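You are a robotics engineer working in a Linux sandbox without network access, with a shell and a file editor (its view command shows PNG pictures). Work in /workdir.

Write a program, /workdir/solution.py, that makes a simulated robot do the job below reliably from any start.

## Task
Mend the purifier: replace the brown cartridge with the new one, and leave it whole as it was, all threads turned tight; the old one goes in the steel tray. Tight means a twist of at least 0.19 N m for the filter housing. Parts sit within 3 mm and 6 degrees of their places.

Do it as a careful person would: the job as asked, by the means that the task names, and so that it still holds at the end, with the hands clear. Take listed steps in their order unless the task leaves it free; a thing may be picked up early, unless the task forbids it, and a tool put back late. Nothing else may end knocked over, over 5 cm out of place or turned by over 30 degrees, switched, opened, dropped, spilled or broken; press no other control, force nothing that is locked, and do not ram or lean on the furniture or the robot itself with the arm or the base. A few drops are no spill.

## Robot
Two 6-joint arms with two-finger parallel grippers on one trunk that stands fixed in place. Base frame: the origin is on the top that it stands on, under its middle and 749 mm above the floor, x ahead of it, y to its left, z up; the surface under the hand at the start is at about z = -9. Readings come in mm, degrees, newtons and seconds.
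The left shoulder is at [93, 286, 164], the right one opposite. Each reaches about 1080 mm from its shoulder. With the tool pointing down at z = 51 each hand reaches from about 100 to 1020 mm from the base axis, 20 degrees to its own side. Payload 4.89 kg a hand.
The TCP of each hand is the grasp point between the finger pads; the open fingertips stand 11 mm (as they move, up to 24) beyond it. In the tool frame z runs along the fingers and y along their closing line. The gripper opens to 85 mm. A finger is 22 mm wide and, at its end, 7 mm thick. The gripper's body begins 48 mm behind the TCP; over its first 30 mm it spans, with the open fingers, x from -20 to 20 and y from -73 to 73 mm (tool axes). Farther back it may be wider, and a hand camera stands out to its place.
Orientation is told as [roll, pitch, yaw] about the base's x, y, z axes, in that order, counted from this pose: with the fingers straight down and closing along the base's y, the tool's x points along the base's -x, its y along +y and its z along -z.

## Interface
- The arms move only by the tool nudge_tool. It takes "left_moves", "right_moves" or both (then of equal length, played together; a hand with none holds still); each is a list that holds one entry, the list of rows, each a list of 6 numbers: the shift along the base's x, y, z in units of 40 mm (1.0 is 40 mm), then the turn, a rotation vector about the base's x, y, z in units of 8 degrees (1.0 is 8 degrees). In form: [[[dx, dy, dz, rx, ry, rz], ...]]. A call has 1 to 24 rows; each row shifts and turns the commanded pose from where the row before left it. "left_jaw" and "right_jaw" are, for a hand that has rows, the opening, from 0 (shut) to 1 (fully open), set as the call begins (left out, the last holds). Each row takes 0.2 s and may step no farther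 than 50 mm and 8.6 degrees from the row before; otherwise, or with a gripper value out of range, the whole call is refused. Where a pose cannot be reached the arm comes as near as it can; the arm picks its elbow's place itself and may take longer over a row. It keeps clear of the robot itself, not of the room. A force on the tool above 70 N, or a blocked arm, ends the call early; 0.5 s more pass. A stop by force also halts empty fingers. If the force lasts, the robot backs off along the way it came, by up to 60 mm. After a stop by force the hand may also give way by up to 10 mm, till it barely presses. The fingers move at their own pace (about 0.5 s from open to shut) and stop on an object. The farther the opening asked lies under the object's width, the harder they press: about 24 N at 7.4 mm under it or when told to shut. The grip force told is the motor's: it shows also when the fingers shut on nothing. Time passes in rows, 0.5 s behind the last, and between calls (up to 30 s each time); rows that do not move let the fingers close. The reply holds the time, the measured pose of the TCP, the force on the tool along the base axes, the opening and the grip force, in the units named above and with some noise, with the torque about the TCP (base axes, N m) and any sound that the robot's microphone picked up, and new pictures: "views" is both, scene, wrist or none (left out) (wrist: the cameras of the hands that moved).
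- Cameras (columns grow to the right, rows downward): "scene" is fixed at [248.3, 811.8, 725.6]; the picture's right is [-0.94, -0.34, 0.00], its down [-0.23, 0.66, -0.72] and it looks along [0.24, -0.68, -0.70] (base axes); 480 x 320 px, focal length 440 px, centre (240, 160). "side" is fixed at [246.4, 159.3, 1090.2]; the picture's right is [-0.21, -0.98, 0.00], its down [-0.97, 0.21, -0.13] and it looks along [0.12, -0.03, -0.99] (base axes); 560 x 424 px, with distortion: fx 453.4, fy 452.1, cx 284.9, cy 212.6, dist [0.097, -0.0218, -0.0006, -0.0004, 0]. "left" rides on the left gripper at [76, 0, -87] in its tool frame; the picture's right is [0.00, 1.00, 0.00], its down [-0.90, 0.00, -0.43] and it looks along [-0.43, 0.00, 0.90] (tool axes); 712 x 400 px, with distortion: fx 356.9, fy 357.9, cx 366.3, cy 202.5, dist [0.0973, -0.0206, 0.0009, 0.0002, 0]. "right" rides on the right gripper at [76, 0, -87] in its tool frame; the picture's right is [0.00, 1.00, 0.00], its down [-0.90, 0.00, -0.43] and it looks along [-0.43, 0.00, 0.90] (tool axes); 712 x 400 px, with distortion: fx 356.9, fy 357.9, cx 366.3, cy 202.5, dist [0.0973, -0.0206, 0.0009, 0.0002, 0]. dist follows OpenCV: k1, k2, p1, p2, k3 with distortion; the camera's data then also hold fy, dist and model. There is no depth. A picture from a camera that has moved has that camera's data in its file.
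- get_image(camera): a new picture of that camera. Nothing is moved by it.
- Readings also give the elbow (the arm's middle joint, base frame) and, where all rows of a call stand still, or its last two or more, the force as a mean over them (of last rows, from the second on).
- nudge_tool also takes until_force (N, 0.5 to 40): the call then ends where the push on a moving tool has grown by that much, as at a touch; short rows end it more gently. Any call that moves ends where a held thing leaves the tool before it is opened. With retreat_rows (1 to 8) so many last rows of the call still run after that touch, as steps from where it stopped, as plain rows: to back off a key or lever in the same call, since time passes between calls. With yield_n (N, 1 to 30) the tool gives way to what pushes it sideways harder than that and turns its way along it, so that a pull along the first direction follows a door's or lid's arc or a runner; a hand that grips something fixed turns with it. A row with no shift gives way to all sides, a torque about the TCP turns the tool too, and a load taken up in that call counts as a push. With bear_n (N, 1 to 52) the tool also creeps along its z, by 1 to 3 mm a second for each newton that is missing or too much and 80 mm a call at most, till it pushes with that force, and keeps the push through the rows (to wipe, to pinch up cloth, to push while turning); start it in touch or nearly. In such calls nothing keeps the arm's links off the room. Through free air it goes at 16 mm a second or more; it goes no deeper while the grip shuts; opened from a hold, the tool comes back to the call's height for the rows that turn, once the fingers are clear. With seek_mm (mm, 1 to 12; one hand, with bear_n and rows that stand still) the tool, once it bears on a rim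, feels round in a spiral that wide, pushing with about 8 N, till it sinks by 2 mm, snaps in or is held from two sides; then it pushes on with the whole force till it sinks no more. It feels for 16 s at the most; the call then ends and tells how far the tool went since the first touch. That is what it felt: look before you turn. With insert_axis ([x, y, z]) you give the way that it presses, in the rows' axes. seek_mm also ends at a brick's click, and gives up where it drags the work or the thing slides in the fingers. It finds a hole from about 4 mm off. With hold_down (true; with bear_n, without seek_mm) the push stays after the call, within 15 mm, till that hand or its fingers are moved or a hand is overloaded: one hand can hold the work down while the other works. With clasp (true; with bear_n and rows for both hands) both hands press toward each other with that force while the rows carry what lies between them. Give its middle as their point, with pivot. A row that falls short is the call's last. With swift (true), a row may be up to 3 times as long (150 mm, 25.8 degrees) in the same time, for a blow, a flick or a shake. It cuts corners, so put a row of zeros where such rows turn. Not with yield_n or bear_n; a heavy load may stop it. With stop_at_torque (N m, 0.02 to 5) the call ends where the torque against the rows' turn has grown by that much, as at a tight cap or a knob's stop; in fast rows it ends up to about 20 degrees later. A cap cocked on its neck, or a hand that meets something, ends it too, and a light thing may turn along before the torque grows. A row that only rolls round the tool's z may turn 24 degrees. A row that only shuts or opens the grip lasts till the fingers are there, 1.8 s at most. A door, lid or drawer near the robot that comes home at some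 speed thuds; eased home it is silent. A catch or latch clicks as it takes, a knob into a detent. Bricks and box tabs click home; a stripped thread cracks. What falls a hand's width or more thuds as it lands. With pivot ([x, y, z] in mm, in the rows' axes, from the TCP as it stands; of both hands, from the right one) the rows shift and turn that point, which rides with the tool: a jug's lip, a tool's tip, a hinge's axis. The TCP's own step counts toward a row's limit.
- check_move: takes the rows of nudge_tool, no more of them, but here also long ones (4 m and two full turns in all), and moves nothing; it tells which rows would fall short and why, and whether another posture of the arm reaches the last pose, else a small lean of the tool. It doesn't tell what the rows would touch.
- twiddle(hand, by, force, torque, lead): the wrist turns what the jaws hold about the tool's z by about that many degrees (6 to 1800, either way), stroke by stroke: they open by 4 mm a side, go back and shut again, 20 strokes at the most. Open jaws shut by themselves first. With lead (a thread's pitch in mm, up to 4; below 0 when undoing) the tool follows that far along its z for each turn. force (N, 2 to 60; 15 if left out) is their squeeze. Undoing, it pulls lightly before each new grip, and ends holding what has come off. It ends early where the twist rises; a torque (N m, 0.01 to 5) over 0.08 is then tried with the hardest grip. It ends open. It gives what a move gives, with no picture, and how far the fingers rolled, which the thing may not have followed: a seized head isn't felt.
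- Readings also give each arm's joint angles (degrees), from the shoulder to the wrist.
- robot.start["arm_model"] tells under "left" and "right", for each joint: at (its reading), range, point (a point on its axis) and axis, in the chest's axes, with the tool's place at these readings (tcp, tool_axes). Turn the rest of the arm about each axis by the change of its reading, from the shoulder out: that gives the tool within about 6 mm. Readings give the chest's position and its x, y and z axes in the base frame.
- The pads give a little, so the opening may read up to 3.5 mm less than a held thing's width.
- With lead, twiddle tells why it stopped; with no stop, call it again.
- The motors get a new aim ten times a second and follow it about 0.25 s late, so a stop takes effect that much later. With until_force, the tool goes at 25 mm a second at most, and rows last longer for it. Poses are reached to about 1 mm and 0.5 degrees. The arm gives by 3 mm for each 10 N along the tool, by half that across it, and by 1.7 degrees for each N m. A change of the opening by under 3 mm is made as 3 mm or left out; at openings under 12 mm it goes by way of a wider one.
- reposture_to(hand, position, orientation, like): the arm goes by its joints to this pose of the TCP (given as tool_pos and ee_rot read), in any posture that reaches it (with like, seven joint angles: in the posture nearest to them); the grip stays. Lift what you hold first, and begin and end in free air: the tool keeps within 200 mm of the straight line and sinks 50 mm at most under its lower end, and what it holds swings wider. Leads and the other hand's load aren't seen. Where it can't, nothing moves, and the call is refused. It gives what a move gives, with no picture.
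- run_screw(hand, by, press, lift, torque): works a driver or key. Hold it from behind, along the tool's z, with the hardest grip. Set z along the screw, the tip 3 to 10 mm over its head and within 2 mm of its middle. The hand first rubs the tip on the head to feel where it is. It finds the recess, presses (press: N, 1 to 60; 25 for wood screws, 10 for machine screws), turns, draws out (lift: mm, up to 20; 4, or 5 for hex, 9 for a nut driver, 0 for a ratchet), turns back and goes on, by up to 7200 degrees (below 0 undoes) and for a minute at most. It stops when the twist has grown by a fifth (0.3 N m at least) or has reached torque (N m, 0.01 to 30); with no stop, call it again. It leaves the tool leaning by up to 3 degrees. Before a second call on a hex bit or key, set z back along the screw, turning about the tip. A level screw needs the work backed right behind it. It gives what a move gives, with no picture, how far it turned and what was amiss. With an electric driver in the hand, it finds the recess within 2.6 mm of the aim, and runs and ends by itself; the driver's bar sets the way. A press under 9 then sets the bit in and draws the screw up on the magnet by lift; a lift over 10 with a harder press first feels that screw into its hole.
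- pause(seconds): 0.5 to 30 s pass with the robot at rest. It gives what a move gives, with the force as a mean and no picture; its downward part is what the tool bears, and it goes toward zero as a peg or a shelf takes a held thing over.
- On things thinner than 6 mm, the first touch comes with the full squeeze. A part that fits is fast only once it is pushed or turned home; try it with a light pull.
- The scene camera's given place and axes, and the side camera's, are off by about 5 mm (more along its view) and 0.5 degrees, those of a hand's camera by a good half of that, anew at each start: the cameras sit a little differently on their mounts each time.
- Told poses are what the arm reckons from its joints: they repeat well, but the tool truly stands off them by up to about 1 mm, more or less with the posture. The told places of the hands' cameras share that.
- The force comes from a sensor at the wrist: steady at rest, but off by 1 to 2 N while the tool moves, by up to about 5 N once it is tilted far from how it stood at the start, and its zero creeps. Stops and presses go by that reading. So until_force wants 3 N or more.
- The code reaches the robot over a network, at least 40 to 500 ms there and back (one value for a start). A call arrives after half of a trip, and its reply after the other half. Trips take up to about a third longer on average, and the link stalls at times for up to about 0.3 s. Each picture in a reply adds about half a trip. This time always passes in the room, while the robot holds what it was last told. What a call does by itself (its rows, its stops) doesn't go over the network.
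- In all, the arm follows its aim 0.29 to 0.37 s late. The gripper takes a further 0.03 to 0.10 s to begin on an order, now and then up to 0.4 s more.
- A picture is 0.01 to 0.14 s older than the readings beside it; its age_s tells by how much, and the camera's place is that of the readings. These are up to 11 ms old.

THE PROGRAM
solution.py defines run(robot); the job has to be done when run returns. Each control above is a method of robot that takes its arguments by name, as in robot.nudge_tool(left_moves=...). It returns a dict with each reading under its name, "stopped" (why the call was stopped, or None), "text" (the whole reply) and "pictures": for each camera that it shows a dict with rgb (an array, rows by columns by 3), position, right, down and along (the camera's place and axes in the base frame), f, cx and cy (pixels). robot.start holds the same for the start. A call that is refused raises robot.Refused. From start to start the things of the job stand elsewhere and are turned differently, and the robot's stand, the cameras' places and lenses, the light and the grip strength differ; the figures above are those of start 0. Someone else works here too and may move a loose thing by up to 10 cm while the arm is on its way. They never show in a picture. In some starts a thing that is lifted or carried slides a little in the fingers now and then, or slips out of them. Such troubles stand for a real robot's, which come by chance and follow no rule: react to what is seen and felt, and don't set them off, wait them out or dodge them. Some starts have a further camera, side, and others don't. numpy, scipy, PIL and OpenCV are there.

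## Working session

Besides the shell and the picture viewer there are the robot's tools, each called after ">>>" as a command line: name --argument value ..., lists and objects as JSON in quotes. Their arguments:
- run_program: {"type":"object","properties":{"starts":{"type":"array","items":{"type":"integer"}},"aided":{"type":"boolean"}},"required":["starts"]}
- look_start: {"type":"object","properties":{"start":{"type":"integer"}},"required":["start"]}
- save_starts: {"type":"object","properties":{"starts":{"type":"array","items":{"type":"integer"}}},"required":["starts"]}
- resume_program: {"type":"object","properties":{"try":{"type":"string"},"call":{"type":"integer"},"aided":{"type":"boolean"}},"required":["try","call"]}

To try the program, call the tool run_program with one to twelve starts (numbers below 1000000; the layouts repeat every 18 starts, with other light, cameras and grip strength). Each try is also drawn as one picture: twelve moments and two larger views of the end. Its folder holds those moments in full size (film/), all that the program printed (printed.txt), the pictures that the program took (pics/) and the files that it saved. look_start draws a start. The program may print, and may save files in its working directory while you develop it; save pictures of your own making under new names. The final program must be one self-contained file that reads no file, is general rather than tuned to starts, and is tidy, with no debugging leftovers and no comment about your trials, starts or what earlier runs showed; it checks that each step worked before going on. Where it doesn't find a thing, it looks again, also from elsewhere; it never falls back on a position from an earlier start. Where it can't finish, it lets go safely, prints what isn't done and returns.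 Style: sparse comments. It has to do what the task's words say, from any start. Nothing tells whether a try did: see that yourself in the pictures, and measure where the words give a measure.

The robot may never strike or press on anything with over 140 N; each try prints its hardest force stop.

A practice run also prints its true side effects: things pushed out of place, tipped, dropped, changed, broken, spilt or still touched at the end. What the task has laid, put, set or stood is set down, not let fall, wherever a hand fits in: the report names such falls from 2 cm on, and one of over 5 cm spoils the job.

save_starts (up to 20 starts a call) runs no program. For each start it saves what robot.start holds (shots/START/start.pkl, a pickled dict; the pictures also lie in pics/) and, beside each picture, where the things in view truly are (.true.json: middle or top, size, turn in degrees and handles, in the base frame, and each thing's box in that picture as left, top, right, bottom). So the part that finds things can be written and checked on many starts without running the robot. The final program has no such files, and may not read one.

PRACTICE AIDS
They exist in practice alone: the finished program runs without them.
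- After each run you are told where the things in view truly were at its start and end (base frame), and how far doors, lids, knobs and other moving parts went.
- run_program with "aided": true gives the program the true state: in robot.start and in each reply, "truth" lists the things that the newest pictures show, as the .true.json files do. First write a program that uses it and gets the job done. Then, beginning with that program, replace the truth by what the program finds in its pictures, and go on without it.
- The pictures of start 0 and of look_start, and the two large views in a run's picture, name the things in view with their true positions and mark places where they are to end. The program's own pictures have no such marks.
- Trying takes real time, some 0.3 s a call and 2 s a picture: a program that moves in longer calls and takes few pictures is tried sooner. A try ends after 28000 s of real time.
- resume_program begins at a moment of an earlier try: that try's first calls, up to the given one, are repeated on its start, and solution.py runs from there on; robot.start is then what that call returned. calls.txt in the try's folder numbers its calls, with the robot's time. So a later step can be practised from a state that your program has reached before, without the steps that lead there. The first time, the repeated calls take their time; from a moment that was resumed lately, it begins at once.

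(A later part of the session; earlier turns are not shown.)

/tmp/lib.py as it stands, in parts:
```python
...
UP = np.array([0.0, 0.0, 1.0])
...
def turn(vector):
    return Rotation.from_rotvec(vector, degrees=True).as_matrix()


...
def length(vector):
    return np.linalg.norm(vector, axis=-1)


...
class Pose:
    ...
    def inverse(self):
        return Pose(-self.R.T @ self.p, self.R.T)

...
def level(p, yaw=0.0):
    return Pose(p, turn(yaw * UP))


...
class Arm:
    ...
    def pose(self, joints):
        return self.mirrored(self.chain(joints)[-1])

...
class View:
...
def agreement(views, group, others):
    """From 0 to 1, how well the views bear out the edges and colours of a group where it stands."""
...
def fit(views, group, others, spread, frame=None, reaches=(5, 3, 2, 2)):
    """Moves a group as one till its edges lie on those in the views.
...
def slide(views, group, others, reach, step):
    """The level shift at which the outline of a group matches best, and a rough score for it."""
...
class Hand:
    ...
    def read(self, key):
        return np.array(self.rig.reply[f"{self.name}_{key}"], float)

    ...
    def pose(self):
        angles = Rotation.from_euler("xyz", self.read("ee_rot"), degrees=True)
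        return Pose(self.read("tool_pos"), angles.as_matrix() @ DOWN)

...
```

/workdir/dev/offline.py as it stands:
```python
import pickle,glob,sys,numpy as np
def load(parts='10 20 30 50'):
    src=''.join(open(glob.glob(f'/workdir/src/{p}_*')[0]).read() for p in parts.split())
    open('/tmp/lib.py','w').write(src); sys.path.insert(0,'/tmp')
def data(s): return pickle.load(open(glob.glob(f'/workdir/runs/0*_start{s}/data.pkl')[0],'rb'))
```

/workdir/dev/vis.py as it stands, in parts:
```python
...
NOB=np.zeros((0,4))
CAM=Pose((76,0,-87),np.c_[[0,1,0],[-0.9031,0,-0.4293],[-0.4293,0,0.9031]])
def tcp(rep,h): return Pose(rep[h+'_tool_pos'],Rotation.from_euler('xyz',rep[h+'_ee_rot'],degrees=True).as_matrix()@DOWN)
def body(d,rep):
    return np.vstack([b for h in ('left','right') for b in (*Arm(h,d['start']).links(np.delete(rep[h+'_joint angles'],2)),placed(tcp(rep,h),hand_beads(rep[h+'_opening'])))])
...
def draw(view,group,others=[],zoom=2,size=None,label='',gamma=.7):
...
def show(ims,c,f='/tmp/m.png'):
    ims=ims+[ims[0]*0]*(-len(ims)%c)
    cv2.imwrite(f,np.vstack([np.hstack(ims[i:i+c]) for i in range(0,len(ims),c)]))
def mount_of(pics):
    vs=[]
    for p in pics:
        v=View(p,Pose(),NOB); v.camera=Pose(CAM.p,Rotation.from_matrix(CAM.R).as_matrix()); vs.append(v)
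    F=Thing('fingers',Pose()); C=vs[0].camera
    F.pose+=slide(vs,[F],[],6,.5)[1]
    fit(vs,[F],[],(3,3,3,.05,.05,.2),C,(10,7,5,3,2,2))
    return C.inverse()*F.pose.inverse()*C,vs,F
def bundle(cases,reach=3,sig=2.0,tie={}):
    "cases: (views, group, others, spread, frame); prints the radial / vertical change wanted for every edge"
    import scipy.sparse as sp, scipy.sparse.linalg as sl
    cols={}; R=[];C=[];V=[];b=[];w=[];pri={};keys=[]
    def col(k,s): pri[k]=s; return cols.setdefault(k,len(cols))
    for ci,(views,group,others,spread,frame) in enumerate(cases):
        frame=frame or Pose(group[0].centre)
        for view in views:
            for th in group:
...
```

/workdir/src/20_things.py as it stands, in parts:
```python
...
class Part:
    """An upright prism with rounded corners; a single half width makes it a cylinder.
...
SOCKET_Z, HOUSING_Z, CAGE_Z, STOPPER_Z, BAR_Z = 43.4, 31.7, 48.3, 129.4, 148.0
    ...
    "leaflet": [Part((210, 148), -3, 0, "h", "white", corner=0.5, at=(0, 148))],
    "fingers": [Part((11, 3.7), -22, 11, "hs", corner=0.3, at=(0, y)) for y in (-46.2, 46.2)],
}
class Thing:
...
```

```bash
cd /workdir/dev && python3 - <<'E'
s=open('vis.py').read()
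a=s.index("def mount_of"); b=s.index("def bundle")
s=s[:a]+'''TOLD={'left':Pose((76.3,-.55,-87.3),turn([0,-.06,-.02])@CAM.R),'right':Pose((76.7,.05,-86.2),turn([0,-.06,-.02])@CAM.R)}
def mount_of(pics,h):
    vs=[]
    for p in pics:
        v=View(p,Pose(),NOB); v.camera=Pose(TOLD[h].p,Rotation.from_matrix(TOLD[h].R).as_matrix()); vs.append(v)
    C=vs[0].camera; best=[]
    for dz in (-5,0,5):
        F=Thing('fingers',Pose(-C.p/length(C.p)*dz))
        F.pose+=slide(vs,[F],[],8,.5)[1]
        fit(vs,[F],[],(4,4,4,.05,.05,.2),C,(7,5,3,2,2)); best.append((agreement(vs,[F],[]),dz,F))
    F=max(best)[2]
    return C.inverse()*F.pose.inverse()*C,vs,F
def scene(s):
    d=data(s); T=d['truth']; z=T['purifier base']['foot_top_z'][0]
    yaw=T['purifier base']['yaw']; R=turn(yaw*UP)
    o=np.mean([np.array(T[n]['centre'])-R[:,0]*x for n,x in (('purifier base',75),('brown cartridge',0),('carbon block',95),('locking bar',47.5))],0)
    P=level([*o[:2],z],yaw); th={}
    th['purifier']=Thing('purifier',P); th['housing']=Thing('housing',P+HOUSING_Z*UP); th['bar']=Thing('bar',P*Pose((47.5,0,BAR_Z))); th['old']=Thing('old',P+SOCKET_Z*UP)
    l=T['purifier leaflet']; th['leaflet']=Thing('leaflet',level(l['centre'][:2]+[z],l['yaw'])*Pose((0,-95,0),turn([62.5,0,0])))
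    for k,n in (('stand','peg stand'),('tray','steel tray')): th[k]=Thing(k,level(T[n]['centre'][:2]+[z],T[n]['yaw']))
    n=T['new cartridge']; th['new']=Thing('new',level(n['centre'],n['yaw'])*Pose(R=turn([n['tilt'],0,0]))*Pose((0,0,-41.5)))
    M={h:mount_of([v['pic'] for v in d['views'] if v['hand']==h][:3],h)[0] for h in ('left','right')}
    vs=[]
    for v in d['views']:
        w=View(v['pic'],M[v['hand']],body(d,v['reply'])); w.tag=v['tag']; w.h=v['hand']; w.tcp=tcp(v['reply'],v['hand']); vs.append(w)
    return d,th,vs
'''+s[b:]
open('vis.py','w').write(s)
s=open('../src/20_things.py').read()
s=s.replace('Part((11, 3.7), -22, 11, "hs", corner=0.3, at=(0, y)) for y in (-46.2, 46.2)','Part((11, 3.7), -26, 10.3, "hs", corner=0.3, at=(0, y)) for y in (-46.2, 46.2)')
open('../src/20_things.py','w').write(s)
E
cat > t_p.py <<'E'
from vis import *
cases=[];ims=[];A=[];B=[];Z=[];other=[]
for s in range(18,36):
    d,th,vs=scene(s); g=[th[k] for k in ('purifier','housing','bar')]; P0=[t.pose for t in g]
    cal=[v for v in vs if v.tag=='cal']
    for v in cal:
        for t,p in zip(g,P0): t.pose=p
        fit([v],g,[th['old']],(5,5,.01,.01,.01,3)); e=g[2].pose.p-P0[2].p; Z.append(np.r_[s,v.tcp.R.T@e,e])
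    for t,p in zip(g,P0): t.pose=p
    use=cal+vs[1:3]
    fit(use,g,[th['old']],(5,5,5,.05,.05,3)); B.append(g[2].pose.p-P0[2].p); print(s,B[-1],round(agreement(use,g,[th['old']]),2))
    if s%2==0:
        cases.append((use,g,[th['old']],(.5,.5,.3,.05,.05,1),None))
        if s<22: ims+=[draw(v,g,[th['old']],size=(800,500)) for v in cal[:2]]
Z=np.array(Z); print('tool-frame error',Z[:,1:3].mean(0),Z[:,1:3].std(0)); print(np.mean(B,0),np.std(B,0))
bundle(cases,tie={**{('purifier',4+i):('housing',i) for i in range(5)},('bar',3):('bar',2)})
show(ims,2)
E
time python3 t_p.py
```

```text
18 [-0.64 -0.57  0.2 ] 0.65
19 [ 0.02 -0.46 -0.59] 0.65
20 [-0.93 -1.2   1.61] 0.61
21 [ 0.61 -0.24 -0.27] 0.6
22 [-0.26 -0.48  0.87] 0.72
23 [-0.16 -0.32  0.49] 0.64
24 [-1.02 -0.69  0.94] 0.63
25 [-1.12  0.24 -0.26] 0.61
26 [0.44 0.13 0.15] 0.69
27 [-1.21  0.36  1.71] 0.54
28 [-0.93  0.42 -0.11] 0.66
29 [-0.27  0.05  0.73] 0.72
30 [-0.26 -0.56  0.16] 0.62
31 [-1.12 -0.07 -0.56] 0.65
32 [-0.81  0.24 -0.99] 0.56
33 [-0.46 -0.28  0.23] 0.33
34 [0.19 0.84 0.13] 0.74
35 [-0.12 -0.11 -0.25] 0.64
tool-frame error [ 0.47 -0.17] [0.57 0.59]
[-0.45 -0.15  0.23] [0.54 0.47 0.71]
('bar', 0) x +0.39 y +0.10 l +0.05 h +0.16  | hits l 0.65(2865) h 0.70(5374)
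('bar', 1) x -0.38 y -0.22 h -1.98  | hits h 0.49(2276)
('bar', 2) r -0.84 at +0.29 h +0.68  | hits h 0.73(2302)
('housing', 0) r +0.34 l +0.34  | hits l 0.48(2815) s 0.49(655)
('housing', 1) r +0.30  | hits s 0.48(4743)
('housing', 2) r +0.22 l +0.96 h -0.29  | hits l 0.52(2397) h 0.60(5794) s 0.51(1190)
('housing', 3) r +0.06  | hits s 0.75(416)
('housing', 4) r -0.72 h -0.43  | hits h 0.52(1995)
('purifier', 0) x +0.05 y -0.00 atx +0.27 aty -0.07 h -1.83  | hits h 0.68(4059)
real	0m12.623s
user	0m17.577s
sys	0m0.883s
```

View /tmp/m.png

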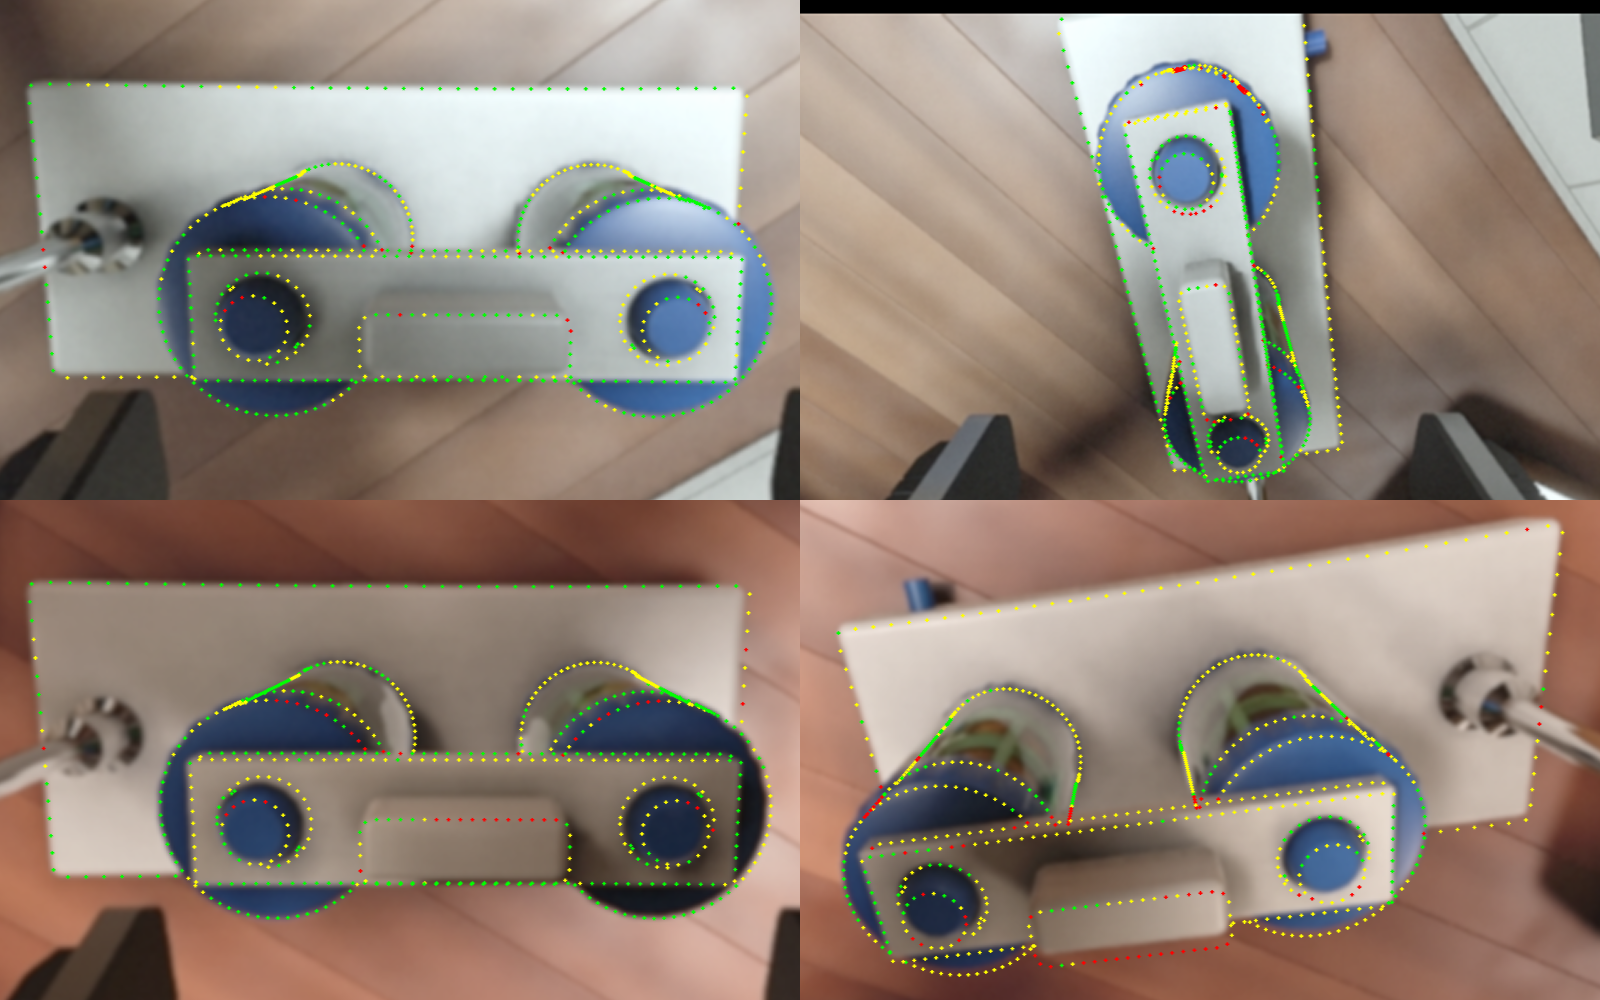

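```bash
cd /workdir && ls && wc -l src/* dev/* && cat src/10_geometry.py src/20_things.py
```

```text
dev
pics
runs
shots
solution.py
src
start0
   76 src/10_geometry.py
  122 src/20_things.py
   98 src/30_arm.py
  176 src/40_vision.py
  162 src/50_rig.py
  349 src/70_job.py
   45 dev/base.py
   38 dev/collect.py
   17 dev/mont.py
    5 dev/offline.py
   16 dev/t_chk.py
   21 dev/t_col.py
   12 dev/t_f.py
   16 dev/t_f2.py
    9 dev/t_f3.py
   43 dev/t_fake.py
   17 dev/t_p.py
   38 dev/t_plan.py
   17 dev/t_plan2.py
   50 dev/truth_eyes.py
   90 dev/vis.py
 1417 total
"""Replace the brown cartridge of the purifier. Units: mm, degrees, N, N m."""
from collections import namedtuple
from functools import cached_property
from itertools import islice, product

import cv2
import numpy as np
from scipy.spatial.transform import Rotation

UP = np.array([0.0, 0.0, 1.0])
DOWN = np.diag([-1.0, 1.0, -1.0])


class Trouble(Exception):
    """A step did not work out."""


# ---------------------------------------------------------------- geometry

def turn(vector):
    return Rotation.from_rotvec(vector, degrees=True).as_matrix()


def turn_of(matrix):
    return Rotation.from_matrix(matrix).as_rotvec(degrees=True)


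def length(vector):
    return np.linalg.norm(vector, axis=-1)


def heading(vector):
    return np.degrees(np.arctan2(vector[1], vector[0]))


def wrap(angle):
    return (angle + 180) % 360 - 180


class Pose:
    def __init__(self, p=(0, 0, 0), R=np.eye(3)):
        self.p, self.R = np.array(p, float), np.array(R, float)

    def __call__(self, points):
        return np.asarray(points, float) @ self.R.T + self.p

    def __mul__(self, other):
        return Pose(self(other.p), self.R @ other.R)

    def __add__(self, shift):
        return Pose(self.p + shift, self.R)

    def inverse(self):
        return Pose(-self.R.T @ self.p, self.R.T)

    def back(self, distance):
        return self + -distance * self.R[:, 2]

    def tilt(self):
        return np.degrees(np.arccos(np.clip(self.R[2, 2], -1, 1)))


def level(p, yaw=0.0):
    return Pose(p, turn(yaw * UP))


def tool(p, yaw=0.0, pitch=0.0):
    """A negative pitch points the fingers towards yaw, with the camera below them."""
    return Pose(p, turn(yaw * UP) @ turn([0, pitch, 0]) @ DOWN)


def line(a, b, step=45.0):
    spin = turn_of(b.R @ a.R.T)
    n = int(max(1, np.ceil(length(b.p - a.p) / step), np.ceil(length(spin) / 8)))
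    return [Pose(a.p + (b.p - a.p) * t, turn(spin * t) @ a.R) for t in np.arange(1, n + 1) / n]



# ---------------------------------------------------------------- the things

def circle(n):
    angle = (np.arange(n) + 0.5) * 2 * np.pi / n
    return np.c_[np.cos(angle), np.sin(angle), np.zeros(n)]


FACES = np.r_[circle(16) @ turn([0, 0, 11.25]), [UP, -UP]]


class Part:
    """An upright prism with rounded corners; a single half width makes it a cylinder.

    Its edges are those that show in a picture: the low rim, the high rim and the sides.
    """

    def __init__(self, half, low, high, edges="", colour=None, corner=None, at=(0, 0), solid=True):
        self.edges, self.colour, self.solid = edges, colour, solid
        self.half = np.r_[np.broadcast_to(half, 2), (high - low) / 2]
        self.corner = self.half[0] if corner is None else corner
        self.centre = np.r_[at, (high + low) / 2]
        self.rim = np.sign(circle(96)) * (self.half - self.corner) + self.corner * circle(96) + np.r_[at, 0]
        self.corners = np.r_[self.rim + low * UP, self.rim + high * UP]

        closed = np.r_[self.rim, self.rim[:1]]
        way = np.r_[0, np.cumsum(length(np.diff(closed, axis=0)))]
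        spacing = max(2.5, way[-1] / 110)
        ring = np.transpose([np.interp(np.arange(0, way[-1] - 1, spacing), way, axis) for axis in closed.T])
        along = np.roll(ring, -1, axis=0) - np.roll(ring, 1, axis=0)
        self.rims = [np.c_[ring + z * UP, along] for key, z in (("l", low), ("h", high)) if key in edges]
        self.heights = np.arange(low + spacing / 2, high, spacing)[:, None] * UP
        face = (ring[::2] - self.centre) * [0.75, 0.75, 0] + np.r_[at, 0]
        self.skin = np.vstack([face + low * UP, face + high * UP] + [ring[::4] + z for z in self.heights[1::4]])

    def marks(self, eye):
        """Points on its edges as seen from the eye, each with the edge's direction."""
        if "s" not in self.edges or np.all(np.abs(eye - self.centre)[:2] < self.half[:2]):
            return self.rims
        bearing = wrap(heading((self.rim - eye).T) - heading(self.centre - eye))
        return self.rims + [np.c_[self.rim[i] + self.heights, self.heights * 0 + UP]
                            for i in (bearing.argmin(), bearing.argmax())]


SPAN = 95.0
SOCKET_Z, HOUSING_Z, CAGE_Z, STOPPER_Z, BAR_Z = 43.4, 31.7, 48.3, 129.4, 148.0
CARTRIDGE_HEIGHT, CAGE_HEIGHT, CAP_HEIGHT = 83.0, 81.0, 114.0


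def housing_parts(x=0.0, z=0.0):
    return [Part(27.6, z, z + 11, "ls", at=(x, 0)),
            Part(27, z + 11, z + 94, "s", at=(x, 0), solid=False),
            Part(27.6, z + 94, z + CAP_HEIGHT, "lhs", "blue", at=(x, 0)),
            Part(10, z + CAP_HEIGHT, z + 130, "s", at=(x, 0)),
            Part(7.5, z + 130, z + 133, "h", at=(x, 0))]


def cartridge_parts(colour):
    return [Part(19, 0, CARTRIDGE_HEIGHT, "lhs", colour), Part(7, 0, CARTRIDGE_HEIGHT, "lh")]


SHAPES = {
    "purifier": [Part((130, 55), 0, 30, "h", "white", corner=3, at=(75, 0)),
                 Part(24, 30, SOCKET_Z, "l"),
                 Part((12, 42), 30, 186, corner=12, at=(178, -28), solid=False),
                 Part(23, SOCKET_Z, STOPPER_Z, at=(SPAN, 0)), *housing_parts(SPAN, HOUSING_Z)],
    "housing": housing_parts(),
    "bar": [Part((64, 15), 0, 8, "lh", "white", corner=0.5), Part((22, 7), 8, 32, "h", corner=3),
            Part(11, 0, 8, "lh", at=(SPAN / 2, 0)), Part(11, 0, 8, "lh", at=(-SPAN / 2, 0))],
    "cage": [Part(23, 0, 5, "l", solid=False), Part(22.5, 5, 34, solid=False),
             Part(23, 34, 68, "l", solid=False), Part(23, 68, CAGE_HEIGHT, "lhs", "green")],
    "stopper": [Part(15, 0, 3, "lh", "orange"), Part(7.5, 3, 13, "hs", "orange")],
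    "old": cartridge_parts("brown"),
    "new": cartridge_parts("white"),
    "stand": [Part(45, 0, 12, "lh", "blue", corner=3), Part(6, 12, 26)],
    "tray": [Part((75, 65), 0, 40, "h", corner=14, solid=False), Part((65, 55), 0, 4, "", "white", corner=10)],
    "leaflet": [Part((210, 148), -3, 0, "h", "white", corner=0.5, at=(0, 148))],
    "fingers": [Part((11, 3.7), -26, 10.3, "hs", corner=0.3, at=(0, y)) for y in (-46.2, 46.2)],
}


class Thing:
    def __init__(self, name, pose):
        self.name, self.pose, self.parts = name, pose, SHAPES[name]
        corners = np.vstack([part.corners[::12] for part in self.parts])
        self.middle = (corners.min(axis=0) + corners.max(axis=0)) / 2
        self.radius = length(corners - self.middle).max()
        self.beads = np.r_[np.c_[corners, np.full(len(corners), 2.0)],
                           [np.r_[part.centre, part.half.min()] for part in self.parts]]
        self.hulls = np.array([(part.corners @ FACES.T).max(axis=0) - 0.7 for part in self.parts if part.solid])

    @property
    def centre(self):
        return self.pose(self.middle)

    def marks(self, eye):
        eye = self.pose.inverse()(eye)
        marks = np.vstack([edge for part in self.parts for edge in part.marks(eye)])
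        return np.c_[self.pose(marks[:, :3]), marks[:, 3:] @ self.pose.R.T]

    def hides(self, points, eye):
        inverse = self.pose.inverse()
        start = inverse(points) @ FACES.T
        slope = (inverse(eye) @ FACES.T - start + 1e-9)[:, None]
        cut = (self.hulls - start[:, None]) / slope
        return np.any(np.where(slope < 0, cut, 0).max(axis=2) < np.where(slope > 0, cut, 1).min(axis=2), axis=1)


class Obstacles:
    def __init__(self, things):
        pairs = [(thing.pose, part) for thing in things for part in thing.parts]
        self.centre = np.array([pose(part.centre) for pose, part in pairs]).reshape(-1, 1, 3)
        self.axes = np.array([pose.R for pose, _ in pairs]).reshape(-1, 3, 3)
        self.half = np.array([part.half for _, part in pairs]).reshape(-1, 1, 3)
        self.corner = np.array([part.corner for _, part in pairs]).reshape(-1, 1)

    def gaps(self, spheres):
        d = np.abs((spheres[:, :3] - self.centre) @ self.axes) - self.half
        flat = length(np.maximum(d[..., :2] + self.corner[..., None], 0)) - self.corner
        distance = np.hypot(np.maximum(flat, 0), np.maximum(d[..., 2], 0))
        return distance.min(axis=0, initial=1e3) - spheres[:, 3]
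```

```bash
cd /workdir && cat src/30_arm.py src/40_vision.py
```

```text
# ---------------------------------------------------------------- the arms

def finger_reach(opening):
    """How far the fingertips stand beyond the TCP."""
    return np.sqrt(57.15 ** 2 - (opening / 2 - 5.4) ** 2) - 32.8


def beads(a, b, radius):
    t = np.linspace(0, 1, int(length(np.subtract(b, a)) / radius * 1.5) + 2)[:, None]
    return np.c_[np.multiply(a, 1 - t) + np.multiply(b, t), np.full(len(t), radius)]


def hand_beads(opening):
    tip, y = finger_reach(opening), opening / 2
    side = np.array([[6, y + 3, tip - 5, 5.5], [-6, y + 3, tip - 5, 5.5], [0, y + 5, tip - 20, 12],
                     [0, y + 12, tip - 40, 17], [0, y / 2 + 31, -56, 22], [0, 26, -82, 27],
                     [80, 8, -97, 28]])
    middle = np.array([[0, 0, -76, 30], [52, 0, -108, 20], [0, 0, -115, 42], [0, 0, -150, 45],
                       [0, 0, -195, 45]])
    return np.r_[side, side * [1, -1, 1, 1], middle]


def placed(pose, spheres):
    return np.c_[pose(spheres[:, :3]), spheres[:, 3]]


def bead_gap(a, b):
    return (length(a[:, None, :3] - b[:, :3]) - a[:, None, 3] - b[:, 3]).min()


class Arm:
    """Kinematics of one arm; the right one is the mirror image of the left."""
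    UPPER, FORE, OFFSET, WRIST, TOOL = 425.0, 392.0, 134.0, 100.0, 242.0

    def __init__(self, name, start):
        model = start["arm_model"][name]
        self.mirror = np.array([1, 1 if name == "left" else -1, 1])
        self.root = (np.add(model["point"][0], start["chest position"])) * self.mirror
        self.limits = np.delete(np.array(model["range"]), 2, axis=0) + [4, -4]
        self.limits[2, 1], self.limits[4] = 158, (22, 143)

    def mirrored(self, pose):
        return Pose(pose.p * self.mirror, pose.R * np.outer(self.mirror, self.mirror))

    def chain(self, joints):
        q = np.radians(joints)
        a = np.array([np.cos(q[0]), -np.sin(q[0]), 0])
        n = np.array([-a[1], a[0], 0])
        slope = q[1] + q[2] - q[3]
        elbow = self.root + self.UPPER * (np.sin(q[1]) * a + np.cos(q[1]) * UP)
        wrist = elbow + self.FORE * (np.sin(q[1] + q[2]) * a + np.cos(q[1] + q[2]) * UP)
        u = np.cos(slope) * a - np.sin(slope) * UP
        w = -np.sin(slope) * a - np.cos(slope) * UP
        z = np.sin(q[4]) * w - np.cos(q[4]) * n
        v = np.sin(q[4]) * n + np.cos(q[4]) * w
        x, y = -np.cos(q[5]) * u - np.sin(q[5]) * v, np.cos(q[5]) * v - np.sin(q[5]) * u
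        flange = wrist - self.OFFSET * n + self.WRIST * u
        return n, u, elbow, wrist, flange, Pose(flange + self.TOOL * z, np.c_[x, y, z])

    def pose(self, joints):
        return self.mirrored(self.chain(joints)[-1])

    def joints(self, pose):
        pose = self.mirrored(pose)
        x, y, z = pose.R.T
        flange = pose.p - self.TOOL * z - self.root
        if length(flange[:2]) < self.OFFSET + 25:
            return None
        swing = np.arctan2(flange[1], flange[0]) + np.arcsin(self.OFFSET / length(flange[:2]))
        a = np.array([np.cos(swing), np.sin(swing), 0])
        bend = np.arccos(np.clip(z[0] * a[1] - z[1] * a[0], -1, 1))
        slope = np.arctan2(-z @ a, -z[2])
        u = np.cos(slope) * a - np.sin(slope) * UP
        wrist = flange - self.WRIST * u
        cosine = ((wrist @ a) ** 2 + wrist[2] ** 2 - self.UPPER ** 2 - self.FORE ** 2) / (
            2 * self.UPPER * self.FORE)
        if abs(cosine) > 0.97:
            return None
        elbow = np.arccos(cosine)
        lift = np.arctan2(wrist @ a, wrist[2]) - np.arctan2(
            self.FORE * np.sin(elbow), self.UPPER + self.FORE * cosine)
        q = np.degrees([-swing, lift, elbow, lift + elbow - slope, bend, np.arctan2(-y @ u, -x @ u)])
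        return q if np.all((q > self.limits[:, 0]) & (q < self.limits[:, 1])) else None

    def links(self, joints):
        """Spheres round the foot and upper arm, and round the forearm and wrist."""
        n, u, elbow, wrist, flange, pose = self.chain(joints)
        root = self.root
        inner = np.r_[beads(root - 150 * UP, root - 90 * UP, 76), beads(root - 50 * UP, root + 15 * UP, 62),
                      beads(root - 40 * n, root - 158 * n, 60),
                      beads(root - 138 * n, elbow - 138 * n, 52)]
        outer = np.r_[beads(elbow - 150 * n, elbow - 20 * n, 60),
                      beads(elbow - 7 * n, wrist - 7 * n, 42),
                      beads(wrist + 13 * n, wrist - 134 * n, 42),
                      beads(flange - 120 * u, flange - 20 * pose.R[:, 2], 42)]
        return inner * np.r_[self.mirror, 1], outer * np.r_[self.mirror, 1]



# ---------------------------------------------------------------- pictures

BINS = 8


def ramp(value, zero, one):
    return np.clip((value - zero) / (one - zero), 0, 1)


def sample(image, pixels):
    return cv2.remap(image, pixels.astype(np.float32), None, cv2.INTER_LINEAR, borderMode=cv2.BORDER_REPLICATE)


def passes(points, eye, spheres):
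    """Which sight lines pass through which spheres."""
    sight, centres = points - eye, spheres[:, :3] - eye
    reach = length(sight)[:, None]
    along = sight @ centres.T / reach
    nearest = np.clip(along, 0, reach)
    return length(centres) ** 2 - 2 * along * nearest + nearest ** 2 < spheres[:, 3] ** 2


class View:
    def __init__(self, picture, mount, robot):
        axes = Rotation.from_matrix(np.c_[picture["right"], picture["down"], picture["along"]])
        self.camera = Pose(picture["position"], axes.as_matrix()) * mount
        self.focal = np.array([picture["f"], picture.get("fy", picture["f"])])
        self.middle = np.array([picture["cx"], picture["cy"]])
        self.lens = picture.get("dist", np.zeros(5))
        self.robot = robot[length(robot[:, :3] - self.camera.p) > robot[:, 3] + 15]
        self.rgb = cv2.GaussianBlur(np.asarray(picture["rgb"], np.float32), (0, 0), 0.8)
        self.size = np.array(self.rgb.shape[1::-1])

        tones = self.rgb @ np.array([[1 / 3, 1, -0.6], [1 / 3, 0, 1.2], [1 / 3, -1, -0.6]], np.float32)
        dx, dy = (cv2.Scharr(tones, -1, *order, scale=1 / 32) for order in ((1, 0), (0, 1)))
        self.tensor = np.dstack([(dx * dx).sum(2), (dx * dy).sum(2), (dy * dy).sum(2)])
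        grain = np.sqrt(np.percentile(self.tensor[::3, ::3, 0] + self.tensor[::3, ::3, 2], 30))
        self.floor = np.float32(0.7 * grain) + 0.01 * cv2.blur(tones[..., 0], (9, 9))

    def project(self, points):
        local = self.camera.inverse()(points)
        x, y = np.clip(local[..., :2] / np.maximum(local[..., 2:], 1e-3), -1.4, 1.4).T
        k1, k2, p1, p2, k3 = self.lens
        r2 = x * x + y * y
        radial = 1 + r2 * (k1 + r2 * (k2 + r2 * k3)) + 2 * (p1 * y + p2 * x)
        return np.array([x * radial + p2 * r2, y * radial + p1 * r2]).T * self.focal + self.middle

    def inside(self, pixels):
        return np.all((pixels > 3) & (pixels < self.size - 4), axis=-1)

    def shows(self, points, things):
        eye = self.camera.p
        shown = self.inside(self.project(points))
        shown[shown] = ~passes(points[shown], eye, self.robot).any(axis=1)
        for thing in things:
            near = shown & passes(points, eye, np.r_[thing.centre, thing.radius][None])[:, 0]
            if near.any():
                shown[near] = ~thing.hides(points[near], eye)
        return shown

    def outline(self, group, others, stride=1):
        """The edge points of a group that should show, their pixels and their normals there."""
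        marks = np.vstack([thing.marks(self.camera.p) for thing in group])[::stride]
        marks = marks[self.shows(marks[:, :3], group + others)]
        pixels = self.project(marks[:, :3])
        along = self.project(marks[:, :3] + 0.1 * marks[:, 3:]) - pixels
        return marks[:, :3], pixels, along[:, ::-1] * [1, -1] / (length(along)[:, None] + 1e-9)

    @staticmethod
    def across(tensor, c, s):
        """How much more the picture changes in the direction (c, s) than square to it."""
        xx, xy, yy = np.moveaxis(tensor, -1, 0)
        power = np.abs(xx * c * c + 2 * xy * c * s + yy * s * s)
        return np.sqrt(power) - 0.8 * np.sqrt(np.abs(xx + yy - power))

    def edges(self, pixels, normals, reach):
        """How far along each normal the nearest clear edge lies, and how clear it is."""
        steps, rows = np.arange(-reach - 1.0, reach + 2), np.arange(len(pixels))
        tensor = sample(self.tensor, pixels[:, None] + steps[:, None] * normals[:, None])
        contrast = self.across(tensor, normals[:, :1], normals[:, 1:]) / sample(self.floor, pixels[:, None])
        before, here, after = contrast[:, :-2], contrast[:, 1:-1], contrast[:, 2:]
        peaks = np.maximum(here, 0) * (here > before) * (here >= after)
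        best = rows, np.argmax(peaks / (peaks + 4) * np.exp(-0.7 * (steps[1:-1] / reach) ** 2), axis=1)
        bend = np.maximum(2 * here - before - after, 1e-6)[best]
        offset = steps[1:-1][best[1]] + np.clip((after - before)[best] / (2 * bend), -0.5, 0.5)
        return offset, ramp(peaks[best], 0.7, 2.0)

    @cached_property
    def edge_maps(self):
        tensor = self.tensor / self.floor[..., None] ** 2
        angles = np.arange(BINS, dtype=np.float32) * np.float32(np.pi / BINS)
        maps = (ramp(self.across(tensor, np.cos(a), np.sin(a)), 1.0, 3.5) for a in angles)
        return np.array([cv2.blur(cv2.dilate((255 * m).astype(np.uint8), None), (3, 3)) for m in maps])

    @cached_property
    def colours(self):
        r, g, b = np.moveaxis(np.log(cv2.blur(self.rgb, (3, 3)) + 6), 2, 0)
        warmth = r - b
        wood = np.percentile(warmth[::4, ::4], 70)
        return {"blue": ramp(warmth, 0.05, -0.15),
                "green": ramp(g - np.maximum(r, b), 0.03, 0.15),
                "orange": ramp(warmth, 0.3, 0.6) * ramp(r - g, 0.1, 0.25),
                "brown": ramp(warmth, 0.2, 0.45) * ramp(r - g, 0.0, 0.1),
                "white": ramp(warmth, max(wood, 0.25), max(wood, 0.25) - 0.16) * ramp(warmth, -0.25, -0.1)}


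def agreement(views, group, others):
    """From 0 to 1, how well the views bear out the edges and colours of a group where it stands."""
    hits, tints = [np.zeros(8)], [np.full(1, 0.5)]
    for view in views:
        points, pixels, normals = view.outline(group, others)
        if len(points):
            offset, clear = view.edges(pixels, normals, 3)
            tolerance = 1.0 + 0.3 * view.focal[0] / length(points - view.camera.p)
            hits.append(clear * (np.abs(offset) < tolerance))
        for colour, pixels in patches(view, group, others):
            tints.append(view.colours[colour][pixels[:, 1], pixels[:, 0]])
    return np.concatenate(hits).mean() * ramp(np.concatenate(tints).mean(), -0.2, 0.6)


def patches(view, group, others):
    for thing in group:
        for part in thing.parts:
            if part.colour:
                skin = thing.pose(part.skin)
                yield part.colour, np.rint(view.project(skin[view.shows(skin, group + others)])).astype(int)


def fit(views, group, others, spread, frame=None, reaches=(5, 3, 2, 2)):
    """Moves a group as one till its edges lie on those in the views.

    The spread tells how far it is likely to be off, along and about the axes of the frame.
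    """
    frame = frame or Pose(group[0].centre)
    prior, total = np.diag(1.0 / np.square(spread)), np.zeros(6)
    for reach in reaches:
        rows = [np.zeros((0, 8))]
        for view in views:
            points, pixels, normals = view.outline(group, others)
            if len(points):
                moves = [*frame.R.T, *(np.cross(np.radians(axis), points - frame.p) for axis in frame.R.T)]
                slopes = [((view.project(points + 0.1 * m) - pixels) * normals).sum(axis=1) * 10 for m in moves]
                rows.append(np.transpose([*slopes, *view.edges(pixels, normals, reach)]))
        rows = np.vstack(rows)
        slopes, offset, clear, step = rows[:, :6], rows[:, 6], rows[:, 7], np.zeros(6)
        for scale in (1.0, 0.6, 0.4, 0.3):
            weighted = slopes.T * clear / (1 + ((offset - slopes @ step) / (scale * reach)) ** 2) ** 2 / 4
            step = np.linalg.solve(weighted @ slopes + prior, weighted @ offset - prior @ total)
        total += step
        for thing in group:
            thing.pose = frame * Pose(step[:3], turn(step[3:])) * frame.inverse() * thing.pose


def slide(views, group, others, reach, step):
    """The level shift at which the outline of a group matches best, and a rough score for it."""
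    ticks = np.arange(-(reach // step), reach // step + 1) * step
    shifts = np.array(list(product(ticks, ticks, [0.0])))
    sums = np.zeros((4, len(shifts))) + [[0], [4], [0], [1]]
    for view in views:
        points, pixels, normals = view.outline(group, others, 2)
        if len(points) < 6:
            continue
        middle = points.mean(axis=0)
        moved = (view.project(middle + shifts) - view.project(middle))[:, None]
        bins = np.rint(heading(normals.T) * BINS / 180).astype(int) % BINS
        u, v = np.clip(np.rint(pixels + moved).astype(int), 0, view.size - 1).transpose(2, 0, 1)
        sums[0] += view.edge_maps[bins, v, u].sum(axis=1) / 255
        sums[1] += len(points)
        for colour, patch in patches(view, group, others):
            u, v = np.clip(patch[::2] + moved.astype(int), 0, view.size - 1).transpose(2, 0, 1)
            sums[2] += view.colours[colour][v, u].sum(axis=1)
            sums[3] += u.shape[1]
    scores = sums[0] / sums[1] * (0.2 + 0.8 * sums[2] / sums[3])
    return scores.max(), shifts[scores.argmax()]
```

```bash
cd /workdir && cat src/50_rig.py
```

```text
# ---------------------------------------------------------------- moving

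POLE = np.r_[beads((0, 0, 0), (0, 0, 80), 60), beads((0, 0, 100), (-170, 0, 900), 40)]
OPEN, HOVER = 85.0, 70.0
SHY = 27.0  # the robot keeps this far from itself


class Room:
    """The free space round one arm and its load; the other arm rests unless its body is given."""

    def __init__(self, hand, opening, ignore=(), load=None, other=None):
        things, load = hand.rig.things, load or {}
        self.arm, self.table = hand.arm, hand.rig.table
        self.obstacles = Obstacles([t for n, t in things.items() if n not in ignore and n not in load])
        self.gripper = hand_beads(opening)
        self.carried = np.vstack([self.gripper] + [placed(at, things[n].beads) for n, at in load.items()])
        self.other = hand.other.body(hand.other.rest, OPEN) if other is None else other

    def gap(self, pose):
        joints = self.arm.joints(pose)
        if joints is None:
            return -1e3
        inner, outer = self.arm.links(joints)
        hand = placed(pose, self.carried)
        gripper = hand[:len(self.gripper)]
        moving, whole = np.r_[gripper, outer], np.r_[inner, outer, hand]
        if (moving[:, 2] - moving[:, 3]).min() < self.table + 1:
            return -1e2
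        return min(self.obstacles.gaps(whole).min(), bead_gap(whole, POLE), bead_gap(hand, np.r_[inner, self.other]),
                   bead_gap(gripper, inner) - SHY, bead_gap(np.r_[inner, outer], self.other) - SHY,
                   6 * (self.arm.limits[2, 1] - joints[2]))

    def ranked(self, poses):
        """The poses that leave room to come and go, each with its merit, the best first."""
        found = []
        for pose in poses:
            least = self.gap(pose)
            if least > 2:
                least = min(least, *map(self.gap, (pose.back(HOVER / 2), pose.back(HOVER), pose + 2 * HOVER * UP)))
            if least > 2:
                found.append((min(least, 25) - abs(self.arm.joints(pose)[5]) / 40, pose))
        return sorted(found, key=lambda pair: -pair[0])

    def route(self, origin, goal):
        """Up, across and down to the goal, no higher than it takes to stay clear."""
        at_origin, at_goal = self.gap(origin), self.gap(goal)
        for rise in (0, 40, 80, 120, 170, 230, 300) if at_goal > 1 else ():
            height = max(origin.p[2], goal.p[2]) + rise
            a, b = origin + (height - origin.p[2]) * UP, goal + (height - goal.p[2]) * UP
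            qa, qb = self.arm.joints(a), self.arm.joints(b)
            if qa is None or qb is None:
                continue
            n = int(max(np.abs(qb - qa).max() / 5, length(b.p - a.p) / 20)) + 1
            across = [self.arm.pose(qa + (qb - qa) * i / n) for i in range(1, n)] + [b]
            legs = [(line(origin, a, 20), min(8, at_origin - 2)),
                    (across, np.clip(min(self.gap(a + 80 * UP), self.gap(b + 80 * UP)) - 2, 1, 20)),
                    (line(b, goal, 20), min(8, at_goal - 1))]
            if all(self.gap(pose) >= need for leg, need in legs for pose in leg):
                return thinned([origin] + [pose for leg, _ in legs for pose in leg])
        return None


def thinned(path):
    """Drops the first pose and all that a row can step over."""
    kept = [path[0]]
    for pose, following in zip(path[1:], path[2:]):
        if length(following.p - kept[-1].p) > 45 or length(turn_of(following.R @ kept[-1].R.T)) > 8:
            kept += line(kept[-1], pose)
    return kept[1:] + line(kept[-1], path[-1])


class Hand:
    def __init__(self, rig, name):
        self.rig, self.name, self.arm = rig, name, Arm(name, rig.reply)
        self.aim = self.pose
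        self.rest = tool(np.multiply((480, 420, 400), self.arm.mirror))
        self.load, self.failed = {}, []

    def read(self, key):
        return np.array(self.rig.reply[f"{self.name}_{key}"], float)

    @property
    def pose(self):
        angles = Rotation.from_euler("xyz", self.read("ee_rot"), degrees=True)
        return Pose(self.read("tool_pos"), angles.as_matrix() @ DOWN)

    @property
    def joints(self):
        return np.delete(self.read("joint angles"), 2)

    @property
    def opening(self):
        return float(self.read("opening"))

    @property
    def other(self):
        return self.rig.right if self is self.rig.left else self.rig.left

    def body(self, pose=None, opening=None):
        joints = self.joints if pose is None else self.arm.joints(pose)
        gripper = placed(pose or self.pose, hand_beads(opening or self.opening))
        return np.vstack([*self.arm.links(joints), gripper])

    def follow(self, poses, jaw=None, **options):
        """Moves through the poses; false if the move was stopped."""
        if jaw is not None:
            options[self.name + "_jaw"] = float(np.clip(jaw / OPEN, 0, 1))
        while poses:
            stretch, poses = [self.aim] + poses[:24], poses[24:]
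            rows = [np.r_[(b.p - a.p) / 40, turn_of(b.R @ a.R.T) / 8].tolist()
                    for a, b in zip(stretch, stretch[1:])]
            self.rig.reply = self.rig.robot.nudge_tool(**{self.name + "_moves": [rows]}, **options)
            stopped = self.rig.reply["stopped"]
            self.aim = self.pose if stopped else stretch[-1]
            for name, offset in self.load.items():
                self.rig.things[name].pose = self.pose * offset
            if stopped:
                print("   stopped:", stopped[:100])
                return False
            if "out of reach" in self.rig.reply["text"] and length(self.pose.p - self.aim.p) > 2:
                self.failed.append(self.aim)
                self.aim = self.pose
                raise Trouble(f"the {self.name} arm fell short")
        return True

    def move(self, goal, step=45.0, **options):
        return self.follow(line(self.aim, goal, step), **options)

    def jaw(self, opening):
        return self.follow([self.aim], jaw=opening)

    def touch(self, goal, step, force=4.0):
        """Moves towards the goal; true if something was met on the way."""
        return not self.move(goal, step, until_force=force)

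    def roll(self, angle, step=23.0, rise=0.0, **options):
        """Turns the upright tool anticlockwise, as seen from above."""
        n = int(np.ceil(abs(angle) / step))
        return self.follow([Pose(self.aim.p + rise * t * UP, self.aim.R @ turn(-angle * t * UP))
                            for t in np.arange(1, n + 1) / max(n, 1)], **options)

    def feel(self):
        self.rig.reply = self.rig.robot.pause(seconds=0.5)
        return self.read("wrist_force"), self.read("wrist_torque")

    def go(self, goal, jaw=None):
        room = Room(self, max(jaw or 0, self.opening), load=self.load, other=self.other.body())
        path = room.route(self.aim, goal)
        if path is None:
            raise Trouble(f"the {self.name} hand has no free way to {goal.p.round()}")
        if not self.follow(path, jaw) or length(self.pose.p - goal.p) > 4:
            self.aim = self.pose
            raise Trouble(f"the {self.name} hand was stopped: {self.rig.reply['stopped']}")


class Rig:
    def __init__(self, robot):
        self.robot, self.reply = robot, robot.start
        self.things, self.table = {}, -5.0
        self.left, self.right = Hand(self, "left"), Hand(self, "right")
```

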